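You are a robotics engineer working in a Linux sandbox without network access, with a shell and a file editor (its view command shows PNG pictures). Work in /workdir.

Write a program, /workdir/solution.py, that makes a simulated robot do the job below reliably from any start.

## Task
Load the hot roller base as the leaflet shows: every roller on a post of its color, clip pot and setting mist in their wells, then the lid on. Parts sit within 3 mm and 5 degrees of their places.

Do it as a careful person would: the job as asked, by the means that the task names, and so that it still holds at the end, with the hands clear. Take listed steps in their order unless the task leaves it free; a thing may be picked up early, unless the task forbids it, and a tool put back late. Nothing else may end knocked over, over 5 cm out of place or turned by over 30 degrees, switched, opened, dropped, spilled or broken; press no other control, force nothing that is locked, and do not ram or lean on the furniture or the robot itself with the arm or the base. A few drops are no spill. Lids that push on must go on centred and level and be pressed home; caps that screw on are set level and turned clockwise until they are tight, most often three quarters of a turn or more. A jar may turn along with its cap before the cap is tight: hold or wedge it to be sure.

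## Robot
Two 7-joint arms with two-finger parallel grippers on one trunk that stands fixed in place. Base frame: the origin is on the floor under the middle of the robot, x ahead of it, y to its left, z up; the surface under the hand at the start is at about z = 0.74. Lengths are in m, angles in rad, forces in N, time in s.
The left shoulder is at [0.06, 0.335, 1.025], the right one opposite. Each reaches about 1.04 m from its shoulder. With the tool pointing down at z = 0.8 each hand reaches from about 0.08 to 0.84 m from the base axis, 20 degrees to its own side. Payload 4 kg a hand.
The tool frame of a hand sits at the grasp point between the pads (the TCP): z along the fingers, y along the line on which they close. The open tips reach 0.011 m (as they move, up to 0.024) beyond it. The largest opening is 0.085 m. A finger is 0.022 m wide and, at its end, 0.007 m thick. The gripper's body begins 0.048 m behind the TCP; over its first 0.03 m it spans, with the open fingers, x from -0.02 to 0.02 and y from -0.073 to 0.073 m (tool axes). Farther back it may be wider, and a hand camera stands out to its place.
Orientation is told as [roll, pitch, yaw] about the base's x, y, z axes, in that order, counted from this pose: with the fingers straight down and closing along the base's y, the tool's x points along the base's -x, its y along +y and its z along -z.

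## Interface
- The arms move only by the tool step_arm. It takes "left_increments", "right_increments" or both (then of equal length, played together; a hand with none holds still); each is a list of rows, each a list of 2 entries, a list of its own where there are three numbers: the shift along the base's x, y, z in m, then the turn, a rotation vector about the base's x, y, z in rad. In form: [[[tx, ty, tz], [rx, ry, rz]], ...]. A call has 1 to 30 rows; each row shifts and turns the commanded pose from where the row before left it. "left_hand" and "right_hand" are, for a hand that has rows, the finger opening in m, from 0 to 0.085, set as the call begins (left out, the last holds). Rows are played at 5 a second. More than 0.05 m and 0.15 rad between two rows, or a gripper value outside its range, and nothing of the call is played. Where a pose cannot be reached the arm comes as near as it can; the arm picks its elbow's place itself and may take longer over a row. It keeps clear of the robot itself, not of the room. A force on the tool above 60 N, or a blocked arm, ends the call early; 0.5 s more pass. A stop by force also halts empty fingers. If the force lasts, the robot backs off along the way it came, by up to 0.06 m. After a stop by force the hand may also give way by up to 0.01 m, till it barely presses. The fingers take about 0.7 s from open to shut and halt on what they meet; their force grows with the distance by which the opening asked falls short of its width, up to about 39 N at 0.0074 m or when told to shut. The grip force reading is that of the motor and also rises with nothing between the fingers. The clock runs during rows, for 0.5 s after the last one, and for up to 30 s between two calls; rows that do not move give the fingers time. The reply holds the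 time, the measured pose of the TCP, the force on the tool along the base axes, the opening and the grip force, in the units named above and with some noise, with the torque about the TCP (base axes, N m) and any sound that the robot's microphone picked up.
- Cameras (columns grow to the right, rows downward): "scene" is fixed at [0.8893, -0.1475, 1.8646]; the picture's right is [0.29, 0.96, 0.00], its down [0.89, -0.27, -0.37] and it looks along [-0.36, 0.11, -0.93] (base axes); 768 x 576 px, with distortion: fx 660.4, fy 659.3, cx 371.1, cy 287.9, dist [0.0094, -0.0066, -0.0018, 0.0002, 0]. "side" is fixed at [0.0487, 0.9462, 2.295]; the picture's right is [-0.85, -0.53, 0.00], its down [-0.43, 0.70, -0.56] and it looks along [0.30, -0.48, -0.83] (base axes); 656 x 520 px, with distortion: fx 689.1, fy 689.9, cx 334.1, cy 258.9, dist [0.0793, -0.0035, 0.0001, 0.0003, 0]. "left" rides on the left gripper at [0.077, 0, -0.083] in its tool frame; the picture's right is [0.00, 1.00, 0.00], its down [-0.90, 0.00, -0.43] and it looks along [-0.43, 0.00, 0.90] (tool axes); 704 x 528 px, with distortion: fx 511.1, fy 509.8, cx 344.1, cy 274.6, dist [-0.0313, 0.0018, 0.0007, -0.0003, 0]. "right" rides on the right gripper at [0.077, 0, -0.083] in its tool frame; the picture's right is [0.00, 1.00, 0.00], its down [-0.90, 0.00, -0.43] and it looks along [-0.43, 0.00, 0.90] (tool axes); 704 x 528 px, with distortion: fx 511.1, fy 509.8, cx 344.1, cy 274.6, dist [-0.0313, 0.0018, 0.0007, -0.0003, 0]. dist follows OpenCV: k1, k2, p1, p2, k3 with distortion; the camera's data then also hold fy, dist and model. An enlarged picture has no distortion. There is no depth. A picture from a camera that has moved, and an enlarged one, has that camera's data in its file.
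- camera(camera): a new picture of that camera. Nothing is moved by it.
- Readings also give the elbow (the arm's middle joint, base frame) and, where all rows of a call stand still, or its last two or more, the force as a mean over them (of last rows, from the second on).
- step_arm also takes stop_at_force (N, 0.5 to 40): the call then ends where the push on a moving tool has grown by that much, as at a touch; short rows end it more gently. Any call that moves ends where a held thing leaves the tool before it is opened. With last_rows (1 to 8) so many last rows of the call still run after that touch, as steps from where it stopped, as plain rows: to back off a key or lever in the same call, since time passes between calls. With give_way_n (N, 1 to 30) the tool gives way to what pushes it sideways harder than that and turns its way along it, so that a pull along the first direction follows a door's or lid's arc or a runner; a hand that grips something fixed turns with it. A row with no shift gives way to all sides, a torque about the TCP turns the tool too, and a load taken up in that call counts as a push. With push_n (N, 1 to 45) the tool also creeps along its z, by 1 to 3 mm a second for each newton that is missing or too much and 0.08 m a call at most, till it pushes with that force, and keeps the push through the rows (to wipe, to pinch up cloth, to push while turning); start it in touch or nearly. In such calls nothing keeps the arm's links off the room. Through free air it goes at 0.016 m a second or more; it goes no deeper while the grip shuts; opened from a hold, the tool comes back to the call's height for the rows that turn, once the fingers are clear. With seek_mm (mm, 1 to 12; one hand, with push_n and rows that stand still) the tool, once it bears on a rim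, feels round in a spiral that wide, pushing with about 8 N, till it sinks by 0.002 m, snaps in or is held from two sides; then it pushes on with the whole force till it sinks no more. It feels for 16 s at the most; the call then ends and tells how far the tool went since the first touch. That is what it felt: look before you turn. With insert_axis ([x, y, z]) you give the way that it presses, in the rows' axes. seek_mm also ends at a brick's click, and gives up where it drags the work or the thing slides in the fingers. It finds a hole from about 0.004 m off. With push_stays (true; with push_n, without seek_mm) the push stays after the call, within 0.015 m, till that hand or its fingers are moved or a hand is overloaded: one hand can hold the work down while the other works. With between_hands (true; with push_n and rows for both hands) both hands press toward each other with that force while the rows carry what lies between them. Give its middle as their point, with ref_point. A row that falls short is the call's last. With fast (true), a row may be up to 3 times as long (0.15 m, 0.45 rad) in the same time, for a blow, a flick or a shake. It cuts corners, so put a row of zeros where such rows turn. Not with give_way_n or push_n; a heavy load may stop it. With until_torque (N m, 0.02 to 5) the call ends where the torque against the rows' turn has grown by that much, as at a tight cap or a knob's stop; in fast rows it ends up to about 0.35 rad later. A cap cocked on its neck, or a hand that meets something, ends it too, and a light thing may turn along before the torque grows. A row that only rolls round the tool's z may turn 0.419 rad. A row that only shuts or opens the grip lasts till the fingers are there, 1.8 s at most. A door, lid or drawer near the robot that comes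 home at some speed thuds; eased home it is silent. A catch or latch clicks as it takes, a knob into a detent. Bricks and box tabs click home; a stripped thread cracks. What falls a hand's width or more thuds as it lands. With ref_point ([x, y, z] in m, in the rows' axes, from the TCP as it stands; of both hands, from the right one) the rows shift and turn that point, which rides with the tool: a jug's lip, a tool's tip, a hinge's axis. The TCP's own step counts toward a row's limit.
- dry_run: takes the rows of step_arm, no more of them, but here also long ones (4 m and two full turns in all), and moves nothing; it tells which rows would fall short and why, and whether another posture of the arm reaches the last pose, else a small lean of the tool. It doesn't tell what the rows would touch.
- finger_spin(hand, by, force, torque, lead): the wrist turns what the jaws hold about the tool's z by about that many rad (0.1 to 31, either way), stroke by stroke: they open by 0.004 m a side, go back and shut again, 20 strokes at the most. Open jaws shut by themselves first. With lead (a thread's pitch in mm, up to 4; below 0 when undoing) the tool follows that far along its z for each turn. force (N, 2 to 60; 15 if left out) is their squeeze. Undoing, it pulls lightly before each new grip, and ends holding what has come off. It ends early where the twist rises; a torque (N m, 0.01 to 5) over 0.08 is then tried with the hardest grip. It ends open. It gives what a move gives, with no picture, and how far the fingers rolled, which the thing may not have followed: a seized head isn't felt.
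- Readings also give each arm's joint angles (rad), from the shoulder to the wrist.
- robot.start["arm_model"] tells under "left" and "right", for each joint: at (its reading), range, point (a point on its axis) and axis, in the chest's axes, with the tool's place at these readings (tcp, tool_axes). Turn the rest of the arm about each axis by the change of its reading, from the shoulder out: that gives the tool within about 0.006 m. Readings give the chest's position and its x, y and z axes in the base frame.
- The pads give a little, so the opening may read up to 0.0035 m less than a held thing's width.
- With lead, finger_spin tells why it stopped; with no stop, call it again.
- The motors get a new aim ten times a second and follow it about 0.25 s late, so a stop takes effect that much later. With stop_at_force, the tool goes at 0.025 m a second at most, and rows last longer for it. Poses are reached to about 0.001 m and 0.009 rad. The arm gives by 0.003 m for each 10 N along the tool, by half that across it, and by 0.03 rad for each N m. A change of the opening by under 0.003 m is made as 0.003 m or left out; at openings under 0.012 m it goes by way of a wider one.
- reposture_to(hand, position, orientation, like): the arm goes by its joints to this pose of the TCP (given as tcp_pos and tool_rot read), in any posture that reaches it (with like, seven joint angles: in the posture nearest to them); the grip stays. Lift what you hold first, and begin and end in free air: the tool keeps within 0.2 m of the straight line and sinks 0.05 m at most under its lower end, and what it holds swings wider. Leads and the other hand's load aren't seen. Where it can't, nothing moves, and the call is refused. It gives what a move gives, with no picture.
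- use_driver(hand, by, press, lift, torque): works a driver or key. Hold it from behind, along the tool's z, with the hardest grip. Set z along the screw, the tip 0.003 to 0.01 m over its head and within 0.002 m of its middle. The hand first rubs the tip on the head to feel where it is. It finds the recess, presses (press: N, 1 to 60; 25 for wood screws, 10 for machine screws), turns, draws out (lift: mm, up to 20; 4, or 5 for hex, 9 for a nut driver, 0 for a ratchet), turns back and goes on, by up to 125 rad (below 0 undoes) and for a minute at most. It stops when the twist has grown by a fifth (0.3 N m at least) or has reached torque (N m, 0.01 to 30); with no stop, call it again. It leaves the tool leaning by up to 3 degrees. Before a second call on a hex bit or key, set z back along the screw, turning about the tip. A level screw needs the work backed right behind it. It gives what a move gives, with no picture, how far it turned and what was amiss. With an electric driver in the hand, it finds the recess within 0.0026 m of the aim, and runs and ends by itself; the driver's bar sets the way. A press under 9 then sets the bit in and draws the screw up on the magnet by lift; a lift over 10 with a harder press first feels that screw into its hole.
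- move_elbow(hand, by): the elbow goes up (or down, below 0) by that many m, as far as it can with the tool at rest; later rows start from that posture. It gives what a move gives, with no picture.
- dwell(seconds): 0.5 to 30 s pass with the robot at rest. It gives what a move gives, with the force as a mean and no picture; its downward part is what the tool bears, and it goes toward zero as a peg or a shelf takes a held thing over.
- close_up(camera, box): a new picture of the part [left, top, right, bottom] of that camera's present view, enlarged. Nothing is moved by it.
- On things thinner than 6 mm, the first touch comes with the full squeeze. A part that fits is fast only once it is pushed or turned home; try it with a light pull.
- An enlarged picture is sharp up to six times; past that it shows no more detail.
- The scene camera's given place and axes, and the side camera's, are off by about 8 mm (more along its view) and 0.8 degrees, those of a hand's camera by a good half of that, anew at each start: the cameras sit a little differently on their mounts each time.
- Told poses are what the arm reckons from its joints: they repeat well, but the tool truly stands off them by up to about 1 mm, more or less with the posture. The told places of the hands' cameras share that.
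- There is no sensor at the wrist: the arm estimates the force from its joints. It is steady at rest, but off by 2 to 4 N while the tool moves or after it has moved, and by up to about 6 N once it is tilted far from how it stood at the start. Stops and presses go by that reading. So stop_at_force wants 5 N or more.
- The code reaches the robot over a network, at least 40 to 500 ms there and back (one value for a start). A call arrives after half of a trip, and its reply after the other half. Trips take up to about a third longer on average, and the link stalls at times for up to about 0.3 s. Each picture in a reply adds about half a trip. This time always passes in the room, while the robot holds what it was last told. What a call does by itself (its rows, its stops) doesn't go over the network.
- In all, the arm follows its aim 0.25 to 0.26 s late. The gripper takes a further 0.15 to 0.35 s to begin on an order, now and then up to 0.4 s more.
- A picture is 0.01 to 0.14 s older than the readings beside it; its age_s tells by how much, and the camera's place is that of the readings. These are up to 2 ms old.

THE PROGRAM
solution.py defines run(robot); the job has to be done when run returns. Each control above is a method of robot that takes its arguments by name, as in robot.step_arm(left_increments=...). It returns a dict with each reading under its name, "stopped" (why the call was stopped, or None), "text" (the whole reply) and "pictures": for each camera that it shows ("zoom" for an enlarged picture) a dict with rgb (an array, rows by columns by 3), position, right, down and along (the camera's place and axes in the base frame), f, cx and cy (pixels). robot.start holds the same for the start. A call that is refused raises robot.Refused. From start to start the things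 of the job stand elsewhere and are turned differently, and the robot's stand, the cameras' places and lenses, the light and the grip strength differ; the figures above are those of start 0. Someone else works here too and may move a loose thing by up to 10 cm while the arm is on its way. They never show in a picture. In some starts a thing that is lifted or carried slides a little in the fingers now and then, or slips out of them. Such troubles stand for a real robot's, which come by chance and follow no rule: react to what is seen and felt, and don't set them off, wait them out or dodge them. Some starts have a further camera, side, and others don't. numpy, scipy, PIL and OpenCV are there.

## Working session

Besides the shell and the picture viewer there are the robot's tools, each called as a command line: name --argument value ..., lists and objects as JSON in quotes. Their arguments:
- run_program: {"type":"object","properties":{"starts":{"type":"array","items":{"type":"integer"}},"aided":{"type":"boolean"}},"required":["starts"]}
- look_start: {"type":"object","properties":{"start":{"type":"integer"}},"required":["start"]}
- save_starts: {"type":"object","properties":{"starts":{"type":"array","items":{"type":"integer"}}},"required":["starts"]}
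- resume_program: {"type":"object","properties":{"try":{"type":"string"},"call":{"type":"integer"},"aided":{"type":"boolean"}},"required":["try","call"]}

Start 0 reads:
time_s: 0.0
left_tcp_pos: [0.4178, 0.1928, 1.0832]
left_tool_rot: [0.0, -0.002, -0.002]
left_force: [0.0, 0.0, 0.0]
left_ft_torque: [0.0, 0.0, 0.0]
left_finger_gap: 0.0853
left_gripper_force: 0.1
left_joint angles: [0.024, 0.197, -0.419, 1.538, 0.08, 1.424, 2.695]
left_elbow: [0.1399, 0.3339, 1.4379]
right_tcp_pos: [0.53, -0.1181, 1.0277]
right_tool_rot: [0.004, 0.0, 0.0]
right_force: [0.0, 0.0, 0.0]
right_ft_torque: [0.0, 0.0, 0.0]
right_finger_gap: 0.0853
right_gripper_force: 0.0
right_joint angles: [0.061, 0.597, -0.672, 1.218, 0.36, 1.442, 2.452]
right_elbow: [0.293, -0.3229, 1.375]
chest position: [0.0001, -0.0002, 1.0249]
chest axes: [[1.0, -0.0004, 0.0], [0.0004, 1.0, 0.0], [0.0, 0.0, 1.0]]
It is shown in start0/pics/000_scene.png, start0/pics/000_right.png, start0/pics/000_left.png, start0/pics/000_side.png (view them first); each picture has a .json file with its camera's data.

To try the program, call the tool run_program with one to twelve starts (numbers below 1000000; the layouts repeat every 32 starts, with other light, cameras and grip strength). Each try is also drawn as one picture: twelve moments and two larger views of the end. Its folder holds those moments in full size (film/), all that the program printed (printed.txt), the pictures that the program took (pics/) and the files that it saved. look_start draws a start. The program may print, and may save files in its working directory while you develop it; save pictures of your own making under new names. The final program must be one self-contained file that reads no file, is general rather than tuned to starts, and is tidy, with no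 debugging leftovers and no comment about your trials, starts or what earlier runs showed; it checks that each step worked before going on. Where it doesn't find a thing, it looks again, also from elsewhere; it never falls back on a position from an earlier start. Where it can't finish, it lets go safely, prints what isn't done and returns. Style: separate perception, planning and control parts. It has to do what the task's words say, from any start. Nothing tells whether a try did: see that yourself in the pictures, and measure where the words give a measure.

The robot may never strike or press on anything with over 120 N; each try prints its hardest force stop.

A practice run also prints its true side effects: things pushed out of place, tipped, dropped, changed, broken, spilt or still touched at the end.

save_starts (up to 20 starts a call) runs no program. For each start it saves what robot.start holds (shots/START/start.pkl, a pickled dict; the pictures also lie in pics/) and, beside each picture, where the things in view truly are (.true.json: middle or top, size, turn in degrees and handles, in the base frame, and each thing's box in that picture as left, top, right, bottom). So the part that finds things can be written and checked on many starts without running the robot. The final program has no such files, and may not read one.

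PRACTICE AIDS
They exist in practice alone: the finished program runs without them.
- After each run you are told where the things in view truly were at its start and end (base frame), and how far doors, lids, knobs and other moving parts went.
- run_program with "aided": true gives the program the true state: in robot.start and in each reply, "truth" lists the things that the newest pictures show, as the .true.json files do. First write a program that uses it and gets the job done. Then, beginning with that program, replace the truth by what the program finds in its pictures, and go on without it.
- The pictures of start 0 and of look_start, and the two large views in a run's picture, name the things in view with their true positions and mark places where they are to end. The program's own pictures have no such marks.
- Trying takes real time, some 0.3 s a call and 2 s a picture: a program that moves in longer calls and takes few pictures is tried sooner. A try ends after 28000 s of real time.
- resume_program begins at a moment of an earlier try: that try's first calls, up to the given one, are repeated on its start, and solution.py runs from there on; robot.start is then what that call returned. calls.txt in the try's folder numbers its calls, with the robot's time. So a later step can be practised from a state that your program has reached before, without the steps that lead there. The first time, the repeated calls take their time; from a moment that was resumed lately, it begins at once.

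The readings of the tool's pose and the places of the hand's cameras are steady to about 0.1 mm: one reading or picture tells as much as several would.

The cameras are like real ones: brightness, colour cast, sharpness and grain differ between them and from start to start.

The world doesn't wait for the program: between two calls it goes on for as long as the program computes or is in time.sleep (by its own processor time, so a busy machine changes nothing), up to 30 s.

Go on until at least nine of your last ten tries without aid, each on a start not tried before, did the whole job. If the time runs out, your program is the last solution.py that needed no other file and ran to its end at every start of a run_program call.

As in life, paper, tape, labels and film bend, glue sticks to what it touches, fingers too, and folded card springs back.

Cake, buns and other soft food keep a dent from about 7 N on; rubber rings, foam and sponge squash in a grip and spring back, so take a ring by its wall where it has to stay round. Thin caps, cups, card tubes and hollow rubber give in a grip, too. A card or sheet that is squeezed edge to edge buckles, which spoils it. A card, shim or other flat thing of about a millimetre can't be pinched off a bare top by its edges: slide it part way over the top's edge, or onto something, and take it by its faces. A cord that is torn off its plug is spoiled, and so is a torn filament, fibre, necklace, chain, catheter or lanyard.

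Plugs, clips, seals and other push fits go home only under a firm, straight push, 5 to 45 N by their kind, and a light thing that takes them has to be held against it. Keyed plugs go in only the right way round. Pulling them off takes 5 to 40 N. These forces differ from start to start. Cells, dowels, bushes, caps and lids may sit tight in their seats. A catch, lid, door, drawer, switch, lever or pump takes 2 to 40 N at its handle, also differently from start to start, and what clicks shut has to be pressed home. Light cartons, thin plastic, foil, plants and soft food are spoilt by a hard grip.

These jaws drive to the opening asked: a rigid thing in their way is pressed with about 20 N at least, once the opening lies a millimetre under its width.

```bash
cd /workdir; ls -laR . | head -60; cat start0/pics/*.json | head -150; nproc; python3 -c "import cv2, scipy, numpy; print(cv2.__version__, scipy.__version__, numpy.__version__)"
```

```text
.:
total 16
drwxr-xr-x  4 agent agent 4096 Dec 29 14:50 .
drwxr-xr-x 22 root  root  4096 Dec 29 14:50 ..
drwxr-xr-x  2 agent agent 4096 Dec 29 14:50 pics
drwxr-xr-x  3 agent agent 4096 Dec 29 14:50 start0

./pics:
total 8
drwxr-xr-x 2 agent agent 4096 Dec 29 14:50 .
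drwxr-xr-x 4 agent agent 4096 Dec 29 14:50 ..

./start0:
total 12
drwxr-xr-x 3 agent agent 4096 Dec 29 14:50 .
drwxr-xr-x 4 agent agent 4096 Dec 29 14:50 ..
drwxr-xr-x 2 agent agent 4096 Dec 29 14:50 pics

./start0/pics:
total 2244
drwxr-xr-x 2 agent agent   4096 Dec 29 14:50 .
drwxr-xr-x 3 agent agent   4096 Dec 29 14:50 ..
-rw-r--r-- 1 agent agent    274 Jan  1  1970 000_left.json
-rw-r--r-- 1 agent agent 447641 Jan  1  1970 000_left.png
-rw-r--r-- 1 agent agent    268 Jan  1  1970 000_right.json
-rw-r--r-- 1 agent agent 508403 Jan  1  1970 000_right.png
-rw-r--r-- 1 agent agent    277 Jan  1  1970 000_scene.json
-rw-r--r-- 1 agent agent 724196 Jan  1  1970 000_scene.png
-rw-r--r-- 1 agent agent    275 Jan  1  1970 000_side.json
-rw-r--r-- 1 agent agent 583138 Jan  1  1970 000_side.png
{"position": [0.3398, 0.1928, 1.1666], "right": [0.0003, 1.0, -0.0032], "down": [0.9024, 0.001, 0.4308], "along": [0.4308, -0.0031, -0.9024], "f": 511.1, "cx": 344.1, "cy": 274.6, "fy": 509.8, "dist": [-0.0313, 0.0018, 0.0007, -0.0003, 0], "model": "radial", "age_s": 0.039}{"position": [0.453, -0.1187, 1.1109], "right": [-0.001, 1.0, 0.001], "down": [0.9028, 0.0005, 0.43], "along": [0.43, 0.0014, -0.9028], "f": 511.1, "cx": 344.1, "cy": 274.6, "fy": 509.8, "dist": [-0.0313, 0.0018, 0.0007, -0.0003, 0], "model": "radial", "age_s": 0.018}{"position": [0.8893, -0.1475, 1.8646], "right": [0.2871, 0.9579, 0.0], "down": [0.8892, -0.2665, -0.3719], "along": [-0.3562, 0.1068, -0.9283], "f": 660.4, "cx": 371.1, "cy": 287.9, "fy": 659.3, "dist": [0.0094, -0.0066, -0.0018, 0.0002, 0], "model": "radial", "age_s": 0.102}{"position": [0.0487, 0.9462, 2.295], "right": [-0.8507, -0.5256, 0.0], "down": [-0.434, 0.7025, -0.5641], "along": [0.2965, -0.4799, -0.8257], "f": 689.1, "cx": 334.1, "cy": 258.9, "fy":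 689.9, "dist": [0.0793, -0.0035, 0.0001, 0.0003, 0], "model": "radial", "age_s": 0.086}2
4.12.0 1.16.1 2.3.5
```

View /workdir/start0/pics/000_scene.png

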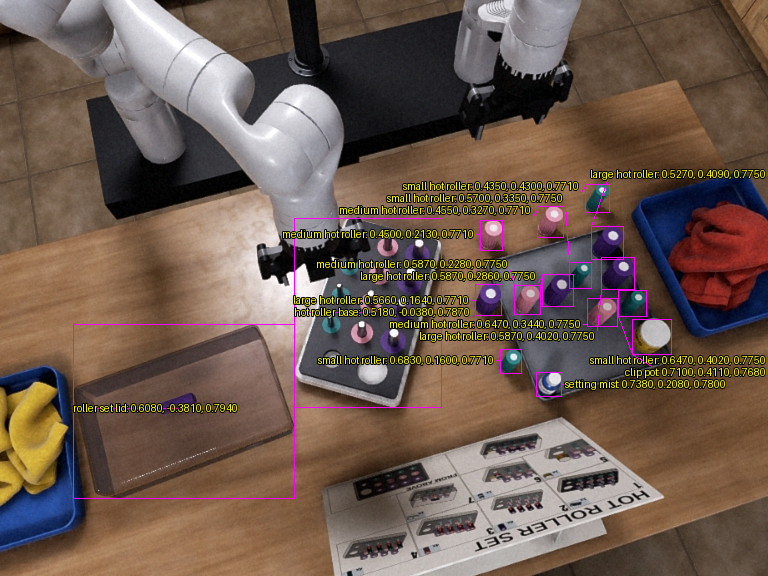

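View /workdir/start0/pics/000_right.png

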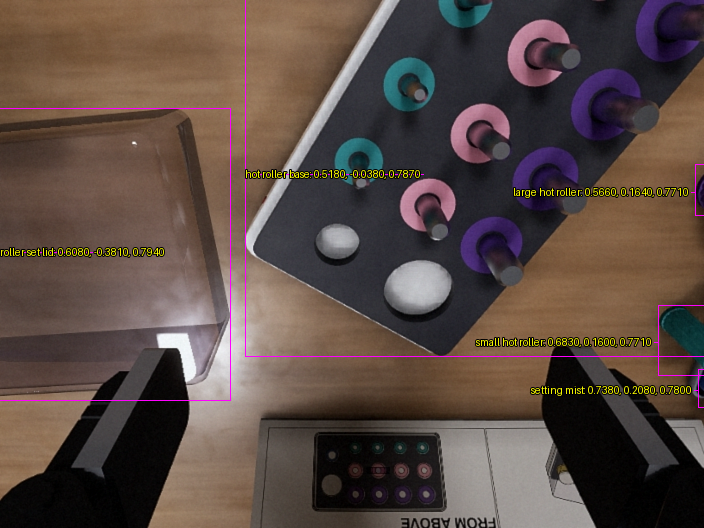

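View /workdir/start0/pics/000_left.png

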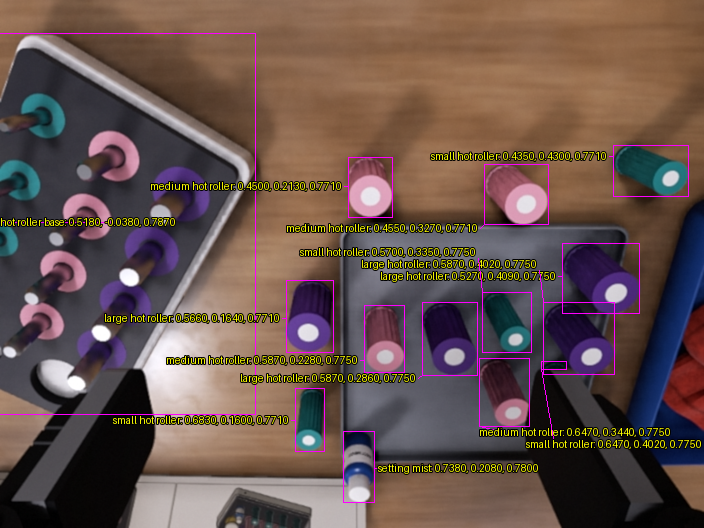

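View /workdir/start0/pics/000_side.png

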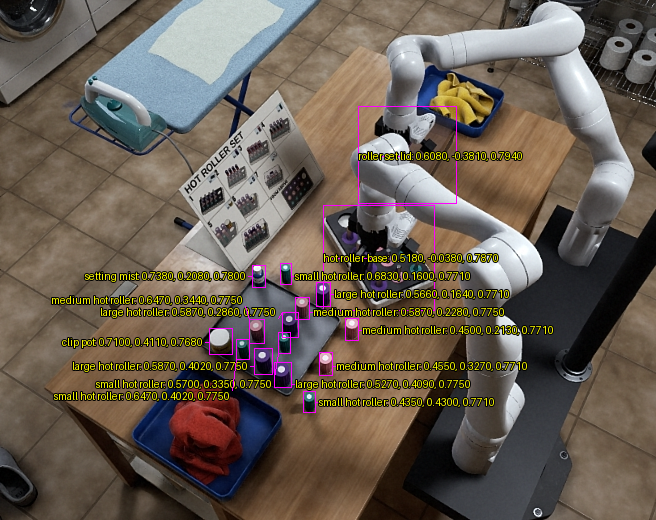

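save_starts --starts '[0,1,2,3,4,5,6,7,8,9,10,11,12,13,14,15]'

```text
shots/0: start.pkl, pics/000_scene.true.json, pics/000_right.true.json, pics/000_left.true.json, pics/000_side.true.json
shots/1: start.pkl, pics/000_scene.true.json, pics/000_right.true.json, pics/000_left.true.json, pics/000_side.true.json
shots/2: start.pkl, pics/000_scene.true.json, pics/000_right.true.json, pics/000_left.true.json, pics/000_side.true.json
shots/3: start.pkl, pics/000_scene.true.json, pics/000_right.true.json, pics/000_left.true.json, pics/000_side.true.json
shots/4: start.pkl, pics/000_scene.true.json, pics/000_right.true.json, pics/000_left.true.json, pics/000_side.true.json
shots/5: start.pkl, pics/000_scene.true.json, pics/000_right.true.json, pics/000_left.true.json, pics/000_side.true.json
shots/6: start.pkl, pics/000_scene.true.json, pics/000_right.true.json, pics/000_left.true.json, pics/000_side.true.json
shots/7: start.pkl, pics/000_scene.true.json, pics/000_right.true.json, pics/000_left.true.json, pics/000_side.true.json
shots/8: start.pkl, pics/000_scene.true.json, pics/000_right.true.json, pics/000_left.true.json, pics/000_side.true.json
shots/9: start.pkl, pics/000_scene.true.json, pics/000_right.true.json, pics/000_left.true.json, pics/000_side.true.json
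shots/10: start.pkl, pics/000_scene.true.json, pics/000_right.true.json, pics/000_left.true.json, pics/000_side.true.json
shots/11: start.pkl, pics/000_scene.true.json, pics/000_right.true.json, pics/000_left.true.json, pics/000_side.true.json
shots/12: start.pkl, pics/000_scene.true.json, pics/000_right.true.json, pics/000_left.true.json, pics/000_side.true.json
shots/13: start.pkl, pics/000_scene.true.json, pics/000_right.true.json, pics/000_left.true.json, pics/000_side.true.json
shots/14: start.pkl, pics/000_scene.true.json, pics/000_right.true.json, pics/000_left.true.json, pics/000_side.true.json
shots/15: start.pkl, pics/000_scene.true.json, pics/000_right.true.json, pics/000_left.true.json, pics/000_side.true.json
```

look_start --start 1

```text
time_s: 0.0
left_tcp_pos: [0.464, 0.4225, 1.1058]
left_tool_rot: [0.002, 0.0, 0.0]
left_force: [0.0, 0.0, 0.0]
left_ft_torque: [0.0, 0.0, 0.0]
left_finger_gap: 0.0852
left_gripper_force: 0.0
left_joint angles: [0.599, 0.403, 1.265, 1.414, -0.38, 1.597, -2.512]
left_elbow: [0.2071, 0.2419, 1.409]
right_tcp_pos: [0.3744, -0.0369, 1.0584]
right_tool_rot: [-0.002, 0.0, 0.0]
right_force: [0.0, 0.0, 0.0]
right_ft_torque: [0.0, 0.0, 0.0]
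right_finger_gap: 0.0852
right_gripper_force: 0.1
right_joint angles: [0.705, 0.295, -0.058, 1.468, 0.019, 1.381, 2.377]
right_elbow: [0.156, -0.2551, 1.428]
chest position: [-0.0001, 0.0, 1.0248]
chest axes: [[1.0, -0.0004, 0.0], [0.0004, 1.0, 0.0], [0.0, 0.0, 1.0]]
pictures: runs/002_start1/pics/000_scene.png, runs/002_start1/pics/000_right.png, runs/002_start1/pics/000_left.png, runs/002_start1/pics/000_side.png
```

```bash
cd /workdir; cat shots/0/pics/000_scene.true.json; echo; python3 -c "
import pickle
d=pickle.load(open('shots/0/start.pkl','rb'))
for k,v in d.items():
    if k=='pictures':
        for c,p in v.items(): print(c,{a:(b if a!='rgb' else b.shape) for a,b in p.items()})
    else: print(k,v)
"
```

```text
{"time_s": 0.0, "things": [{"name": "hot roller base", "centre": [0.518, -0.038, 0.787], "size": [0.316, 0.186, 0.094], "yaw": -32.0, "tilt": 0, "foot_top_z": [0.74, 0.834], "box": [294, 218, 441, 407]}, {"name": "large hot roller", "centre": [0.587, 0.286, 0.775], "size": [0.037, 0.037, 0.062], "yaw": -90.0, "tilt": 0, "foot_top_z": [0.744, 0.806], "box": [542, 274, 573, 306]}, {"name": "large hot roller", "centre": [0.527, 0.409, 0.775], "size": [0.037, 0.037, 0.062], "yaw": -153.0, "tilt": 0, "foot_top_z": [0.744, 0.806], "box": [591, 226, 623, 259]}, {"name": "large hot roller", "centre": [0.566, 0.164, 0.771], "size": [0.037, 0.037, 0.062], "yaw": -171.0, "tilt": 0, "foot_top_z": [0.74, 0.802], "box": [475, 284, 501, 315]}, {"name": "large hot roller", "centre": [0.587, 0.402, 0.775], "size": [0.037, 0.037, 0.062], "yaw": -90.0, "tilt": 0, "foot_top_z": [0.744, 0.806], "box": [601, 257, 634, 289]}, {"name": "medium hot roller", "centre": [0.647, 0.344, 0.775], "size": [0.031, 0.031, 0.062], "yaw": -90.0, "tilt": 0, "foot_top_z": [0.744, 0.806],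 "box": [587, 298, 617, 326]}, {"name": "medium hot roller", "centre": [0.45, 0.213, 0.771], "size": [0.031, 0.031, 0.062], "yaw": 92.0, "tilt": 0, "foot_top_z": [0.74, 0.802], "box": [480, 220, 502, 250]}, {"name": "medium hot roller", "centre": [0.455, 0.327, 0.771], "size": [0.031, 0.031, 0.062], "yaw": 1.0, "tilt": 0, "foot_top_z": [0.74, 0.802], "box": [537, 206, 563, 237]}, {"name": "medium hot roller", "centre": [0.587, 0.228, 0.775], "size": [0.031, 0.031, 0.062], "yaw": -90.0, "tilt": 0, "foot_top_z": [0.744, 0.806], "box": [514, 285, 540, 314]}, {"name": "small hot roller", "centre": [0.57, 0.335, 0.775], "size": [0.025, 0.025, 0.062], "yaw": -34.0, "tilt": 0, "foot_top_z": [0.744, 0.806], "box": [569, 262, 591, 288]}, {"name": "small hot roller", "centre": [0.647, 0.402, 0.775], "size": [0.025, 0.025, 0.062], "yaw": -90.0, "tilt": 0, "foot_top_z": [0.744, 0.806], "box": [618, 290, 646, 316]}, {"name": "small hot roller", "centre": [0.435, 0.43, 0.771], "size": [0.025, 0.025, 0.062], "yaw": -164.0, "tilt": 0, "foot_top_z": [0.74, 0.802], "box": [585, 184, 609, 212]}, {"name": "small hot roller", "centre": [0.683, 0.16, 0.771], "size": [0.025, 0.025, 0.062], "yaw": 33.0, "tilt": 0, "foot_top_z": [0.74, 0.802], "box": [500, 349, 521, 373]}, {"name": "clip pot", "centre": [0.71, 0.411, 0.768], "size": [0.05, 0.05, 0.048], "yaw": -19.0, "tilt": 0, "foot_top_z": [0.744, 0.792], "box": [632, 319, 671, 354]}, {"name": "setting mist", "centre": [0.738, 0.208, 0.78], "size": [0.03, 0.03, 0.072], "yaw": 26.0, "tilt": 0, "foot_top_z": [0.744, 0.816], "box": [536, 372, 561, 396]}, {"name": "roller set lid", "centre": [0.608, -0.381, 0.794], "size": [0.311, 0.181, 0.108], "yaw": -86.0, "tilt": 0, "foot_top_z": [0.74, 0.848], "box": [73, 324, 294, 498]}]}
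stopped None
text time_s: 0.0
left_tcp_pos: [0.4178, 0.1928, 1.0832]
left_tool_rot: [0.0, -0.002, -0.002]
left_force: [0.0, 0.0, 0.0]
left_ft_torque: [0.0, 0.0, 0.0]
left_finger_gap: 0.0853
left_gripper_force: 0.1
left_joint angles: [0.024, 0.197, -0.419, 1.538, 0.08, 1.424, 2.695]
left_elbow: [0.1399, 0.3339, 1.4379]
right_tcp_pos: [0.53, -0.1181, 1.0277]
right_tool_rot: [0.004, 0.0, 0.0]
right_force: [0.0, 0.0, 0.0]
right_ft_torque: [0.0, 0.0, 0.0]
right_finger_gap: 0.0853
right_gripper_force: 0.0
right_joint angles: [0.061, 0.597, -0.672, 1.218, 0.36, 1.442, 2.452]
right_elbow: [0.293, -0.3229, 1.375]
chest position: [0.0001, -0.0002, 1.0249]
chest axes: [[1.0, -0.0004, 0.0], [0.0004, 1.0, 0.0], [0.0, 0.0, 1.0]]
time_s 0.0
left_tcp_pos [0.4178, 0.1928, 1.0832]
left_tool_rot [0.0, -0.002, -0.002]
left_force [0.0, 0.0, 0.0]
left_ft_torque [0.0, 0.0, 0.0]
left_finger_gap 0.0853
left_gripper_force 0.1
left_joint angles [0.024, 0.197, -0.419, 1.538, 0.08, 1.424, 2.695]
left_elbow [0.1399, 0.3339, 1.4379]
right_tcp_pos [0.53, -0.1181, 1.0277]
right_tool_rot [0.004, 0.0, 0.0]
right_force [0.0, 0.0, 0.0]
right_ft_torque [0.0, 0.0, 0.0]
right_finger_gap 0.0853
right_gripper_force 0.0
right_joint angles [0.061, 0.597, -0.672, 1.218, 0.36, 1.442, 2.452]
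right_elbow [0.293, -0.3229, 1.375]
chest position [0.0001, -0.0002, 1.0249]
chest axes [[1.0, -0.0004, 0.0], [0.0004, 1.0, 0.0], [0.0, 0.0, 1.0]]
scene {'position': array([ 0.8893, -0.1475,  1.8646]), 'right': array([0.2871, 0.9579, 0.    ]), 'down': array([ 0.8892, -0.2665, -0.3719]), 'along': array([-0.3562,  0.1068, -0.9283]), 'f': 660.4, 'cx': 371.1, 'cy': 287.9, 'fy': 659.3, 'dist': array([ 0.0094, -0.0066, -0.0018,  0.0002,  0.    ]), 'model': 'radial', 'age_s': 0.102, 'rgb': (576, 768, 3)}
right {'position': array([ 0.453 , -0.1187,  1.1109]), 'right': array([-0.001,  1.   ,  0.001]), 'down': array([9.028e-01, 5.000e-04, 4.300e-01]), 'along': array([ 0.43  ,  0.0014, -0.9028]), 'f': 511.1, 'cx': 344.1, 'cy': 274.6, 'fy': 509.8, 'dist': array([-0.0313,  0.0018,  0.0007, -0.0003,  0.    ]), 'model': 'radial', 'age_s': 0.018, 'rgb': (528, 704, 3)}
left {'position': array([0.3398, 0.1928, 1.1666]), 'right': array([ 3.0e-04,  1.0e+00, -3.2e-03]), 'down': array([0.9024, 0.001 , 0.4308]), 'along': array([ 0.4308, -0.0031, -0.9024]), 'f': 511.1, 'cx': 344.1, 'cy': 274.6, 'fy': 509.8, 'dist': array([-0.0313,  0.0018,  0.0007, -0.0003,  0.    ]), 'model': 'radial', 'age_s': 0.039, 'rgb': (528, 704, 3)}
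side {'position': array([0.0487, 0.9462, 2.295 ]), 'right': array([-0.8507, -0.5256,  0.    ]), 'down': array([-0.434 ,  0.7025, -0.5641]), 'along': array([ 0.2965, -0.4799, -0.8257]), 'f': 689.1, 'cx': 334.1, 'cy': 258.9, 'fy': 689.9, 'dist': array([ 0.0793, -0.0035,  0.0001,  0.0003,  0.    ]), 'model': 'radial', 'age_s': 0.086, 'rgb': (520, 656, 3)}
arm_model {'left': {'at': [0.02531, 0.19635, -0.41818, 1.53676, 0.08011, 1.42367, 2.69426], 'range': [[-3.05433, 3.05433], [-2.19911, 2.19911], [-3.05433, 3.05433], [0.03491, 2.53073], [-3.05433, 3.05433], [-2.04204, 2.04204], [-3.05433, 3.05433]], 'point': [[0.06, 0.33, -0.1284], [0.0601, 0.3354, 0.0], [0.1013, 0.3407, 0.2063], [0.1397, 0.3339, 0.4132], [0.3229, 0.2388, 0.3835], [0.4173, 0.1933, 0.3681], [0.4175, 0.193, 0.2007]], 'axis': [[0.0, 0.0, -1.0], [0.0253, 0.9997, 0.0], [0.1951, -0.0049, 0.9808], [0.4213, 0.9034, -0.0793], [0.8918, -0.4286, -0.1449], [0.4332, 0.9013, 0.0], [0.0016, -0.0008, -1.0]], 'slides': [False, False, False, False, False, False, False], 'tcp': [0.4177, 0.1929, 0.0586], 'tool_axes': [[-1.0, 0.0006, -0.0016], [0.0006, 1.0, -0.0008], [0.0016, -0.0008, -1.0]]}, 'right': {'at': [0.06074, 0.5976, -0.67265, 1.21754, 0.35884, 1.44094, 2.45184], 'range': [[-3.05433, 3.05433], [-2.19911, 2.19911], [-3.05433, 3.05433], [0.03491, 2.53073], [-3.05433, 3.05433], [-2.04204, 2.04204], [-3.05433, 3.05433]], 'point': [[0.06, -0.33, -0.1284], [0.0603, -0.3354, 0.0], [0.1789, -0.3345, 0.1739], [0.2934, -0.3226, 0.3501], [0.4492, -0.1861, 0.3259], [0.5301, -0.119, 0.3124], [0.53, -0.1183, 0.145]], 'axis': [[0.0, 0.0, 1.0], [-0.0607, 0.9982, 0.0], [-0.5616, -0.0341, -0.8267], [-0.5616, 0.7495, 0.3505], [-0.7644, -0.6321, 0.1269], [-0.637, 0.7709, 0.0024], [-0.0005, -0.0035, 1.0]], 'slides': [False, False, False,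 False, False, False, False], 'tcp': [0.5301, -0.1178, 0.0029], 'tool_axes': [[-1.0, -0.0009, -0.0005], [-0.0009, 1.0, 0.0035], [0.0005, 0.0035, -1.0]]}}
```

View /workdir/runs/002_start1/pics/000_scene.png

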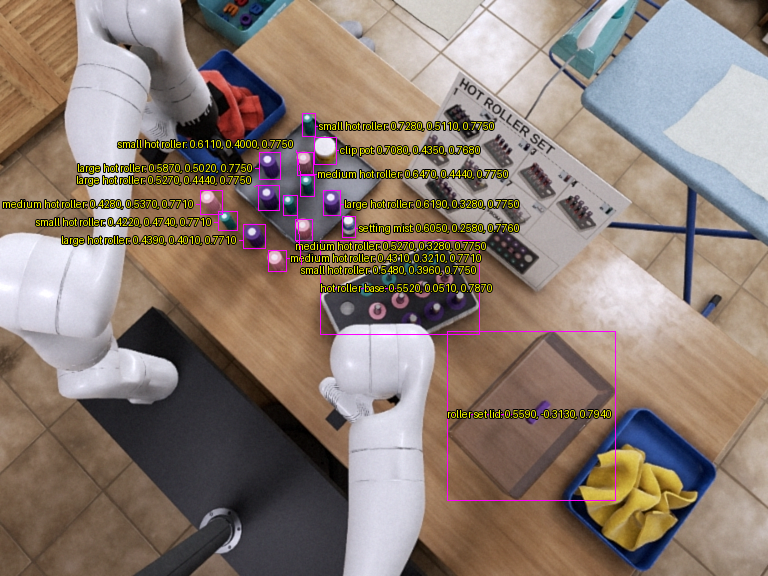

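```bash
cd /workdir; mkdir -p dev; cat > dev/mont.py <<'E'
import pickle,sys,cv2,numpy as np
starts=[int(a) for a in sys.argv[2:]]
ims=[]
for s in starts:
    d=pickle.load(open(f'shots/{s}/start.pkl','rb'))
    im=d['pictures']['scene']['rgb'][:,:,::-1].copy()
    im=cv2.resize(im,(768,576))
    cv2.putText(im,str(s),(10,30),0,1,(0,255,255),2)
    ims.append(im)
rows=[np.hstack(ims[i:i+2]) for i in range(0,len(ims),2)]
cv2.imwrite(sys.argv[1],np.vstack(rows))
E
python3 dev/mont.py dev/m1.png 2 3 4 5; python3 dev/mont.py dev/m2.png 6 7 8 9; python3 dev/mont.py dev/m3.png 10 11 12 13
python3 - <<'E'
import json,pickle,glob
for s in range(16):
    d=pickle.load(open(f'shots/{s}/start.pkl','rb'))
    th={}
    for f in glob.glob(f'shots/{s}/pics/*.true.json'):
        for t in json.load(open(f))['things']:
            th[(t['name'],tuple(t['centre']))]=t
    print(s,list(d['pictures']),d['pictures']['scene']['position'],d['pictures']['scene']['rgb'].shape, d['pictures']['scene']['f'], d['pictures']['left']['rgb'].shape,d['pictures']['left']['f'],d['pictures']['right']['f'], d['left_tcp_pos'],d['right_tcp_pos'])
    for k,t in th.items():
        if 'base' in k[0] or 'lid' in k[0] or 'pot' in k[0] or 'mist' in k[0]: print('   ',t['name'],t['centre'],t['size'],t['yaw'],t['tilt'],t['foot_top_z'])
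    from collections import Counter
    print('   ',Counter((t['name'],tuple(t['size']),t['tilt']) for t in th.values() if 'hot roller' in t['name'] and 'base' not in t['name']))
E
```

```text
0 ['scene', 'right', 'left', 'side'] [ 0.8893 -0.1475  1.8646] (576, 768, 3) 660.4 (528, 704, 3) 511.1 511.1 [0.4178, 0.1928, 1.0832] [0.53, -0.1181, 1.0277]
    hot roller base [0.518, -0.038, 0.787] [0.316, 0.186, 0.094] -32.0 0 [0.74, 0.834]
    clip pot [0.71, 0.411, 0.768] [0.05, 0.05, 0.048] -19.0 0 [0.744, 0.792]
    setting mist [0.738, 0.208, 0.78] [0.03, 0.03, 0.072] 26.0 0 [0.744, 0.816]
    roller set lid [0.608, -0.381, 0.794] [0.311, 0.181, 0.108] -86.0 0 [0.74, 0.848]
    Counter({('large hot roller', (0.037, 0.037, 0.062), 0): 4, ('medium hot roller', (0.031, 0.031, 0.062), 0): 4, ('small hot roller', (0.025, 0.025, 0.062), 0): 4})
1 ['scene', 'right', 'left', 'side'] [ 0.3224 -0.0671  1.9036] (576, 768, 3) 509.4 (528, 704, 3) 511.1 511.1 [0.464, 0.4225, 1.1058] [0.3744, -0.0369, 1.0584]
    hot roller base [0.552, 0.051, 0.787] [0.316, 0.186, 0.094] 159.0 0 [0.74, 0.834]
    clip pot [0.708, 0.435, 0.768] [0.05, 0.05, 0.048] 171.0 0 [0.744, 0.792]
    setting mist [0.605, 0.258, 0.776] [0.03, 0.03, 0.072] -115.0 0 [0.74, 0.812]
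    roller set lid [0.559, -0.313, 0.794] [0.311, 0.181, 0.108] -3.0 0 [0.74, 0.848]
    Counter({('large hot roller', (0.037, 0.037, 0.062), 0): 4, ('medium hot roller', (0.031, 0.031, 0.062), 0): 4, ('small hot roller', (0.025, 0.025, 0.062), 0): 4})
2 ['scene', 'right', 'left', 'side'] [ 0.2916 -0.2934  1.8896] (576, 768, 3) 601.6 (528, 704, 3) 511.1 511.1 [0.5037, 0.2028, 1.0208] [0.5064, -0.1969, 1.04]
    hot roller base [0.498, -0.042, 0.787] [0.316, 0.186, 0.094] 166.0 0 [0.74, 0.834]
    clip pot [0.731, 0.343, 0.768] [0.05, 0.05, 0.048] 21.0 0 [0.744, 0.792]
    setting mist [0.735, 0.11, 0.776] [0.03, 0.03, 0.072] -9.0 0 [0.74, 0.812]
    roller set lid [0.621, -0.397, 0.794] [0.311, 0.181, 0.108] -78.0 0 [0.74, 0.848]
    Counter({('large hot roller', (0.037, 0.037, 0.062), 0): 4, ('medium hot roller', (0.031, 0.031, 0.062), 0): 4, ('small hot roller', (0.025, 0.025, 0.062), 0): 4})
3 ['scene', 'right', 'left', 'side'] [0.583  0.2065 1.9147] (576, 768, 3) 566.5 (528, 704, 3) 511.1 511.1 [0.5, 0.5623, 1.0113] [0.4583, -0.0376, 0.9986]
    hot roller base [0.585, 0.12, 0.787] [0.316, 0.186, 0.094] -90.0 0 [0.74, 0.834]
    clip pot [0.673, 0.559, 0.768] [0.05, 0.05, 0.048] -172.0 0 [0.744, 0.792]
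    setting mist [0.734, 0.451, 0.78] [0.03, 0.03, 0.072] -173.0 0 [0.744, 0.816]
    roller set lid [0.572, -0.228, 0.794] [0.311, 0.181, 0.108] 91.0 0 [0.74, 0.848]
    Counter({('large hot roller', (0.037, 0.037, 0.062), 0): 4, ('medium hot roller', (0.031, 0.031, 0.062), 0): 4, ('small hot roller', (0.025, 0.025, 0.062), 0): 4})
4 ['scene', 'right', 'left', 'side'] [0.2409 0.0068 1.8487] (576, 768, 3) 792.9 (528, 704, 3) 511.1 511.1 [0.4539, 0.2983, 1.0882] [0.4399, -0.1331, 1.0768]
    hot roller base [0.564, -0.127, 0.787] [0.316, 0.186, 0.094] -144.0 0 [0.74, 0.834]
    clip pot [0.713, 0.365, 0.768] [0.05, 0.05, 0.048] -90.0 0 [0.744, 0.792]
    setting mist [0.545, 0.165, 0.776] [0.03, 0.03, 0.072] 109.0 0 [0.74, 0.812]
    roller set lid [0.554, -0.436, 0.794] [0.311, 0.181, 0.108] -180.0 0 [0.74, 0.848]
    Counter({('large hot roller', (0.037, 0.037, 0.062), 0): 4, ('medium hot roller', (0.031, 0.031, 0.062), 0): 4, ('small hot roller', (0.025, 0.025, 0.062), 0): 4})
5 ['scene', 'right', 'left', 'side'] [ 0.523  -0.2994  1.7915] (576, 768, 3) 520.4 (528, 704, 3) 511.1 511.1 [0.4583, 0.2928, 1.069] [0.4536, -0.0743, 1.0982]
    hot roller base [0.567, 0.002, 0.787] [0.316, 0.186, 0.094] -174.0 0 [0.74, 0.834]
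    clip pot [0.763, 0.415, 0.768] [0.05, 0.05, 0.048] -90.0 0 [0.744, 0.792]
    setting mist [0.773, 0.34, 0.78] [0.03, 0.03, 0.072] 95.0 0 [0.744, 0.816]
    roller set lid [0.581, -0.304, 0.794] [0.311, 0.181, 0.108] 179.0 0 [0.74, 0.848]
    Counter({('large hot roller', (0.037, 0.037, 0.062), 0): 4, ('medium hot roller', (0.031, 0.031, 0.062), 0): 4, ('small hot roller', (0.025, 0.025, 0.062), 0): 4})
6 ['scene', 'right', 'left', 'side'] [ 0.4397 -0.2251  1.8308] (576, 768, 3) 597.6 (528, 704, 3) 511.1 511.1 [0.4854, 0.244, 1.0467] [0.4408, -0.1328, 1.0816]
    hot roller base [0.689, -0.057, 0.787] [0.316, 0.186, 0.094] 76.0 0 [0.74, 0.834]
    clip pot [0.75, 0.411, 0.768] [0.05, 0.05, 0.048] -54.0 0 [0.744, 0.792]
    setting mist [0.832, 0.303, 0.78] [0.03, 0.03, 0.072] 36.0 0 [0.744, 0.816]
    roller set lid [0.644, -0.356, 0.794] [0.311, 0.181, 0.108] 3.0 0 [0.74, 0.848]
    Counter({('large hot roller', (0.037, 0.037, 0.062), 0): 4, ('medium hot roller', (0.031, 0.031, 0.062), 0): 4, ('small hot roller', (0.025, 0.025, 0.062), 0): 4})
7 ['scene', 'right', 'left', 'side'] [ 0.2402 -0.0675  1.8568] (576, 768, 3) 722.2 (528, 704, 3) 511.1 511.1 [0.4951, 0.3849, 1.0186] [0.4446, -0.1168, 1.0499]
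    hot roller base [0.531, -0.024, 0.787] [0.316, 0.186, 0.094] -174.0 0 [0.74, 0.834]
    clip pot [0.727, 0.379, 0.768] [0.05, 0.05, 0.048] -90.0 0 [0.744, 0.792]
    setting mist [0.565, 0.166, 0.776] [0.03, 0.03, 0.072] -84.0 0 [0.74, 0.812]
    roller set lid [0.55, -0.311, 0.794] [0.311, 0.181, 0.108] -33.0 0 [0.74, 0.848]
    Counter({('large hot roller', (0.037, 0.037, 0.062), 0): 4, ('medium hot roller', (0.031, 0.031, 0.062), 0): 4, ('small hot roller', (0.025, 0.025, 0.062), 0): 4})
8 ['scene', 'right', 'left', 'side'] [0.3371 0.0222 1.9049] (576, 768, 3) 695.3 (528, 704, 3) 511.1 511.1 [0.4997, 0.4925, 1.0335] [0.3759, 0.0176, 1.0876]
    hot roller base [0.607, 0.179, 0.787] [0.316, 0.186, 0.094] 174.0 0 [0.74, 0.834]
    clip pot [0.829, 0.524, 0.768] [0.05, 0.05, 0.048] 125.0 0 [0.744, 0.792]
    setting mist [0.777, 0.419, 0.78] [0.03, 0.03, 0.072] 55.0 0 [0.744, 0.816]
    roller set lid [0.693, -0.201, 0.794] [0.311, 0.181, 0.108] 114.0 0 [0.74, 0.848]
    Counter({('large hot roller', (0.037, 0.037, 0.062), 0): 4, ('medium hot roller', (0.031, 0.031, 0.062), 0): 4, ('small hot roller', (0.025, 0.025, 0.062), 0): 4})
9 ['scene', 'right', 'left', 'side'] [ 0.2423 -0.0409  1.8398] (576, 768, 3) 678.6 (528, 704, 3) 511.1 511.1 [0.5, 0.3791, 1.0411] [0.3733, -0.0506, 1.0678]
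    hot roller base [0.63, 0.024, 0.787] [0.316, 0.186, 0.094] -91.0 0 [0.74, 0.834]
    clip pot [0.778, 0.366, 0.768] [0.05, 0.05, 0.048] -41.0 0 [0.744, 0.792]
    setting mist [0.615, 0.218, 0.776] [0.03, 0.03, 0.072] -104.0 0 [0.74, 0.812]
    roller set lid [0.598, -0.329, 0.794] [0.311, 0.181, 0.108] -161.0 0 [0.74, 0.848]
    Counter({('large hot roller', (0.037, 0.037, 0.062), 0): 4, ('medium hot roller', (0.031, 0.031, 0.062), 0): 4, ('small hot roller', (0.025, 0.025, 0.062), 0): 4})
10 ['scene', 'right', 'left', 'side'] [ 0.3133 -0.2218  1.8644] (576, 768, 3) 475.2 (528, 704, 3) 511.1 511.1 [0.463, 0.423, 1.0382] [0.3748, -0.0352, 1.0092]
    hot roller base [0.525, 0.015, 0.787] [0.316, 0.186, 0.094] 161.0 0 [0.74, 0.834]
    clip pot [0.725, 0.375, 0.768] [0.05, 0.05, 0.048] 93.0 0 [0.744, 0.792]
    setting mist [0.643, 0.456, 0.78] [0.03, 0.03, 0.072] -123.0 0 [0.744, 0.816]
    roller set lid [0.6, -0.313, 0.794] [0.311, 0.181, 0.108] -81.0 0 [0.74, 0.848]
    Counter({('large hot roller', (0.037, 0.037, 0.062), 0): 4, ('medium hot roller', (0.031, 0.031, 0.062), 0): 4, ('small hot roller', (0.025, 0.025, 0.062), 0): 4})
11 ['scene', 'right', 'left', 'side'] [0.3088 0.2578 1.9107] (576, 768, 3) 758.1 (528, 704, 3) 511.1 511.1 [0.4631, 0.5197, 1.1027] [0.3732, -0.043, 1.105]
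    hot roller base [0.519, 0.098, 0.787] [0.316, 0.186, 0.094] -133.0 0 [0.74, 0.834]
    clip pot [0.732, 0.43, 0.768] [0.05, 0.05, 0.048] -96.0 0 [0.744, 0.792]
    setting mist [0.739, 0.342, 0.78] [0.03, 0.03, 0.072] -33.0 0 [0.744, 0.816]
    roller set lid [0.535, -0.274, 0.794] [0.311, 0.181, 0.108] -72.0 0 [0.74, 0.848]
    Counter({('large hot roller', (0.037, 0.037, 0.062), 0): 4, ('medium hot roller', (0.031, 0.031, 0.062), 0): 4, ('small hot roller', (0.025, 0.025, 0.062), 0): 4})
12 ['scene', 'right', 'left', 'side'] [0.3892 0.0039 1.8706] (576, 768, 3) 716.1 (528, 704, 3) 511.1 511.1 [0.4901, 0.3912, 0.9992] [0.4549, -0.0658, 1.0318]
    hot roller base [0.565, 0.025, 0.787] [0.316, 0.186, 0.094] 179.0 0 [0.74, 0.834]
    clip pot [0.763, 0.415, 0.768] [0.05, 0.05, 0.048] -90.0 0 [0.744, 0.792]
    setting mist [0.757, 0.272, 0.78] [0.03, 0.03, 0.072] -115.0 0 [0.744, 0.816]
    roller set lid [0.632, -0.284, 0.794] [0.311, 0.181, 0.108] -90.0 0 [0.74, 0.848]
    Counter({('large hot roller', (0.037, 0.037, 0.062), 0): 4, ('medium hot roller', (0.031, 0.031, 0.062), 0): 4, ('small hot roller', (0.025, 0.025, 0.062), 0): 4})
13 ['scene', 'right', 'left', 'side'] [ 0.4309 -0.3522  1.8288] (576, 768, 3) 514.2 (528, 704, 3) 511.1 511.1 [0.4908, 0.2335, 1.0381] [0.5006, -0.2121, 1.048]
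    hot roller base [0.599, -0.143, 0.787] [0.316, 0.186, 0.094] -172.0 0 [0.74, 0.834]
    clip pot [0.813, 0.365, 0.768] [0.05, 0.05, 0.048] -90.0 0 [0.744, 0.792]
    setting mist [0.764, 0.161, 0.776] [0.03, 0.03, 0.072] 10.0 0 [0.74, 0.812]
    roller set lid [0.708, -0.42, 0.794] [0.311, 0.181, 0.108] -9.0 0 [0.74, 0.848]
    Counter({('large hot roller', (0.037, 0.037, 0.062), 0): 4, ('medium hot roller', (0.031, 0.031, 0.062), 0): 4, ('small hot roller', (0.025, 0.025, 0.062), 0): 4})
14 ['scene', 'right', 'left', 'side'] [ 0.7395 -0.0456  1.9224] (576, 768, 3) 693.9 (528, 704, 3) 511.1 511.1 [0.4711, 0.2712, 1.0776] [0.4511, -0.0892, 1.0822]
    hot roller base [0.606, 0.002, 0.787] [0.316, 0.186, 0.094] 23.0 0 [0.74, 0.834]
    clip pot [0.823, 0.407, 0.768] [0.05, 0.05, 0.048] -150.0 0 [0.744, 0.792]
    setting mist [0.793, 0.305, 0.78] [0.03, 0.03, 0.072] 2.0 0 [0.744, 0.816]
    roller set lid [0.72, -0.36, 0.794] [0.311, 0.181, 0.108] -152.0 0 [0.74, 0.848]
    Counter({('large hot roller', (0.037, 0.037, 0.062), 0): 4, ('medium hot roller', (0.031, 0.031, 0.062), 0): 4, ('small hot roller', (0.025, 0.025, 0.062), 0): 4})
15 ['scene', 'right', 'left', 'side'] [ 0.1047 -0.1455  2.2245] (576, 768, 3) 792.9 (528, 704, 3) 511.1 511.1 [0.4859, 0.2426, 1.0624] [0.5198, -0.1582, 1.0209]
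    hot roller base [0.557, -0.141, 0.787] [0.316, 0.186, 0.094] 6.0 0 [0.74, 0.834]
    clip pot [0.713, 0.315, 0.768] [0.05, 0.05, 0.048] -90.0 0 [0.744, 0.792]
    setting mist [0.639, 0.24, 0.78] [0.03, 0.03, 0.072] -157.0 0 [0.744, 0.816]
    roller set lid [0.539, -0.438, 0.794] [0.311, 0.181, 0.108] -151.0 0 [0.74, 0.848]
    Counter({('large hot roller', (0.037, 0.037, 0.062), 0): 4, ('medium hot roller', (0.031, 0.031, 0.062), 0): 4, ('small hot roller', (0.025, 0.025, 0.062), 0): 4})
```

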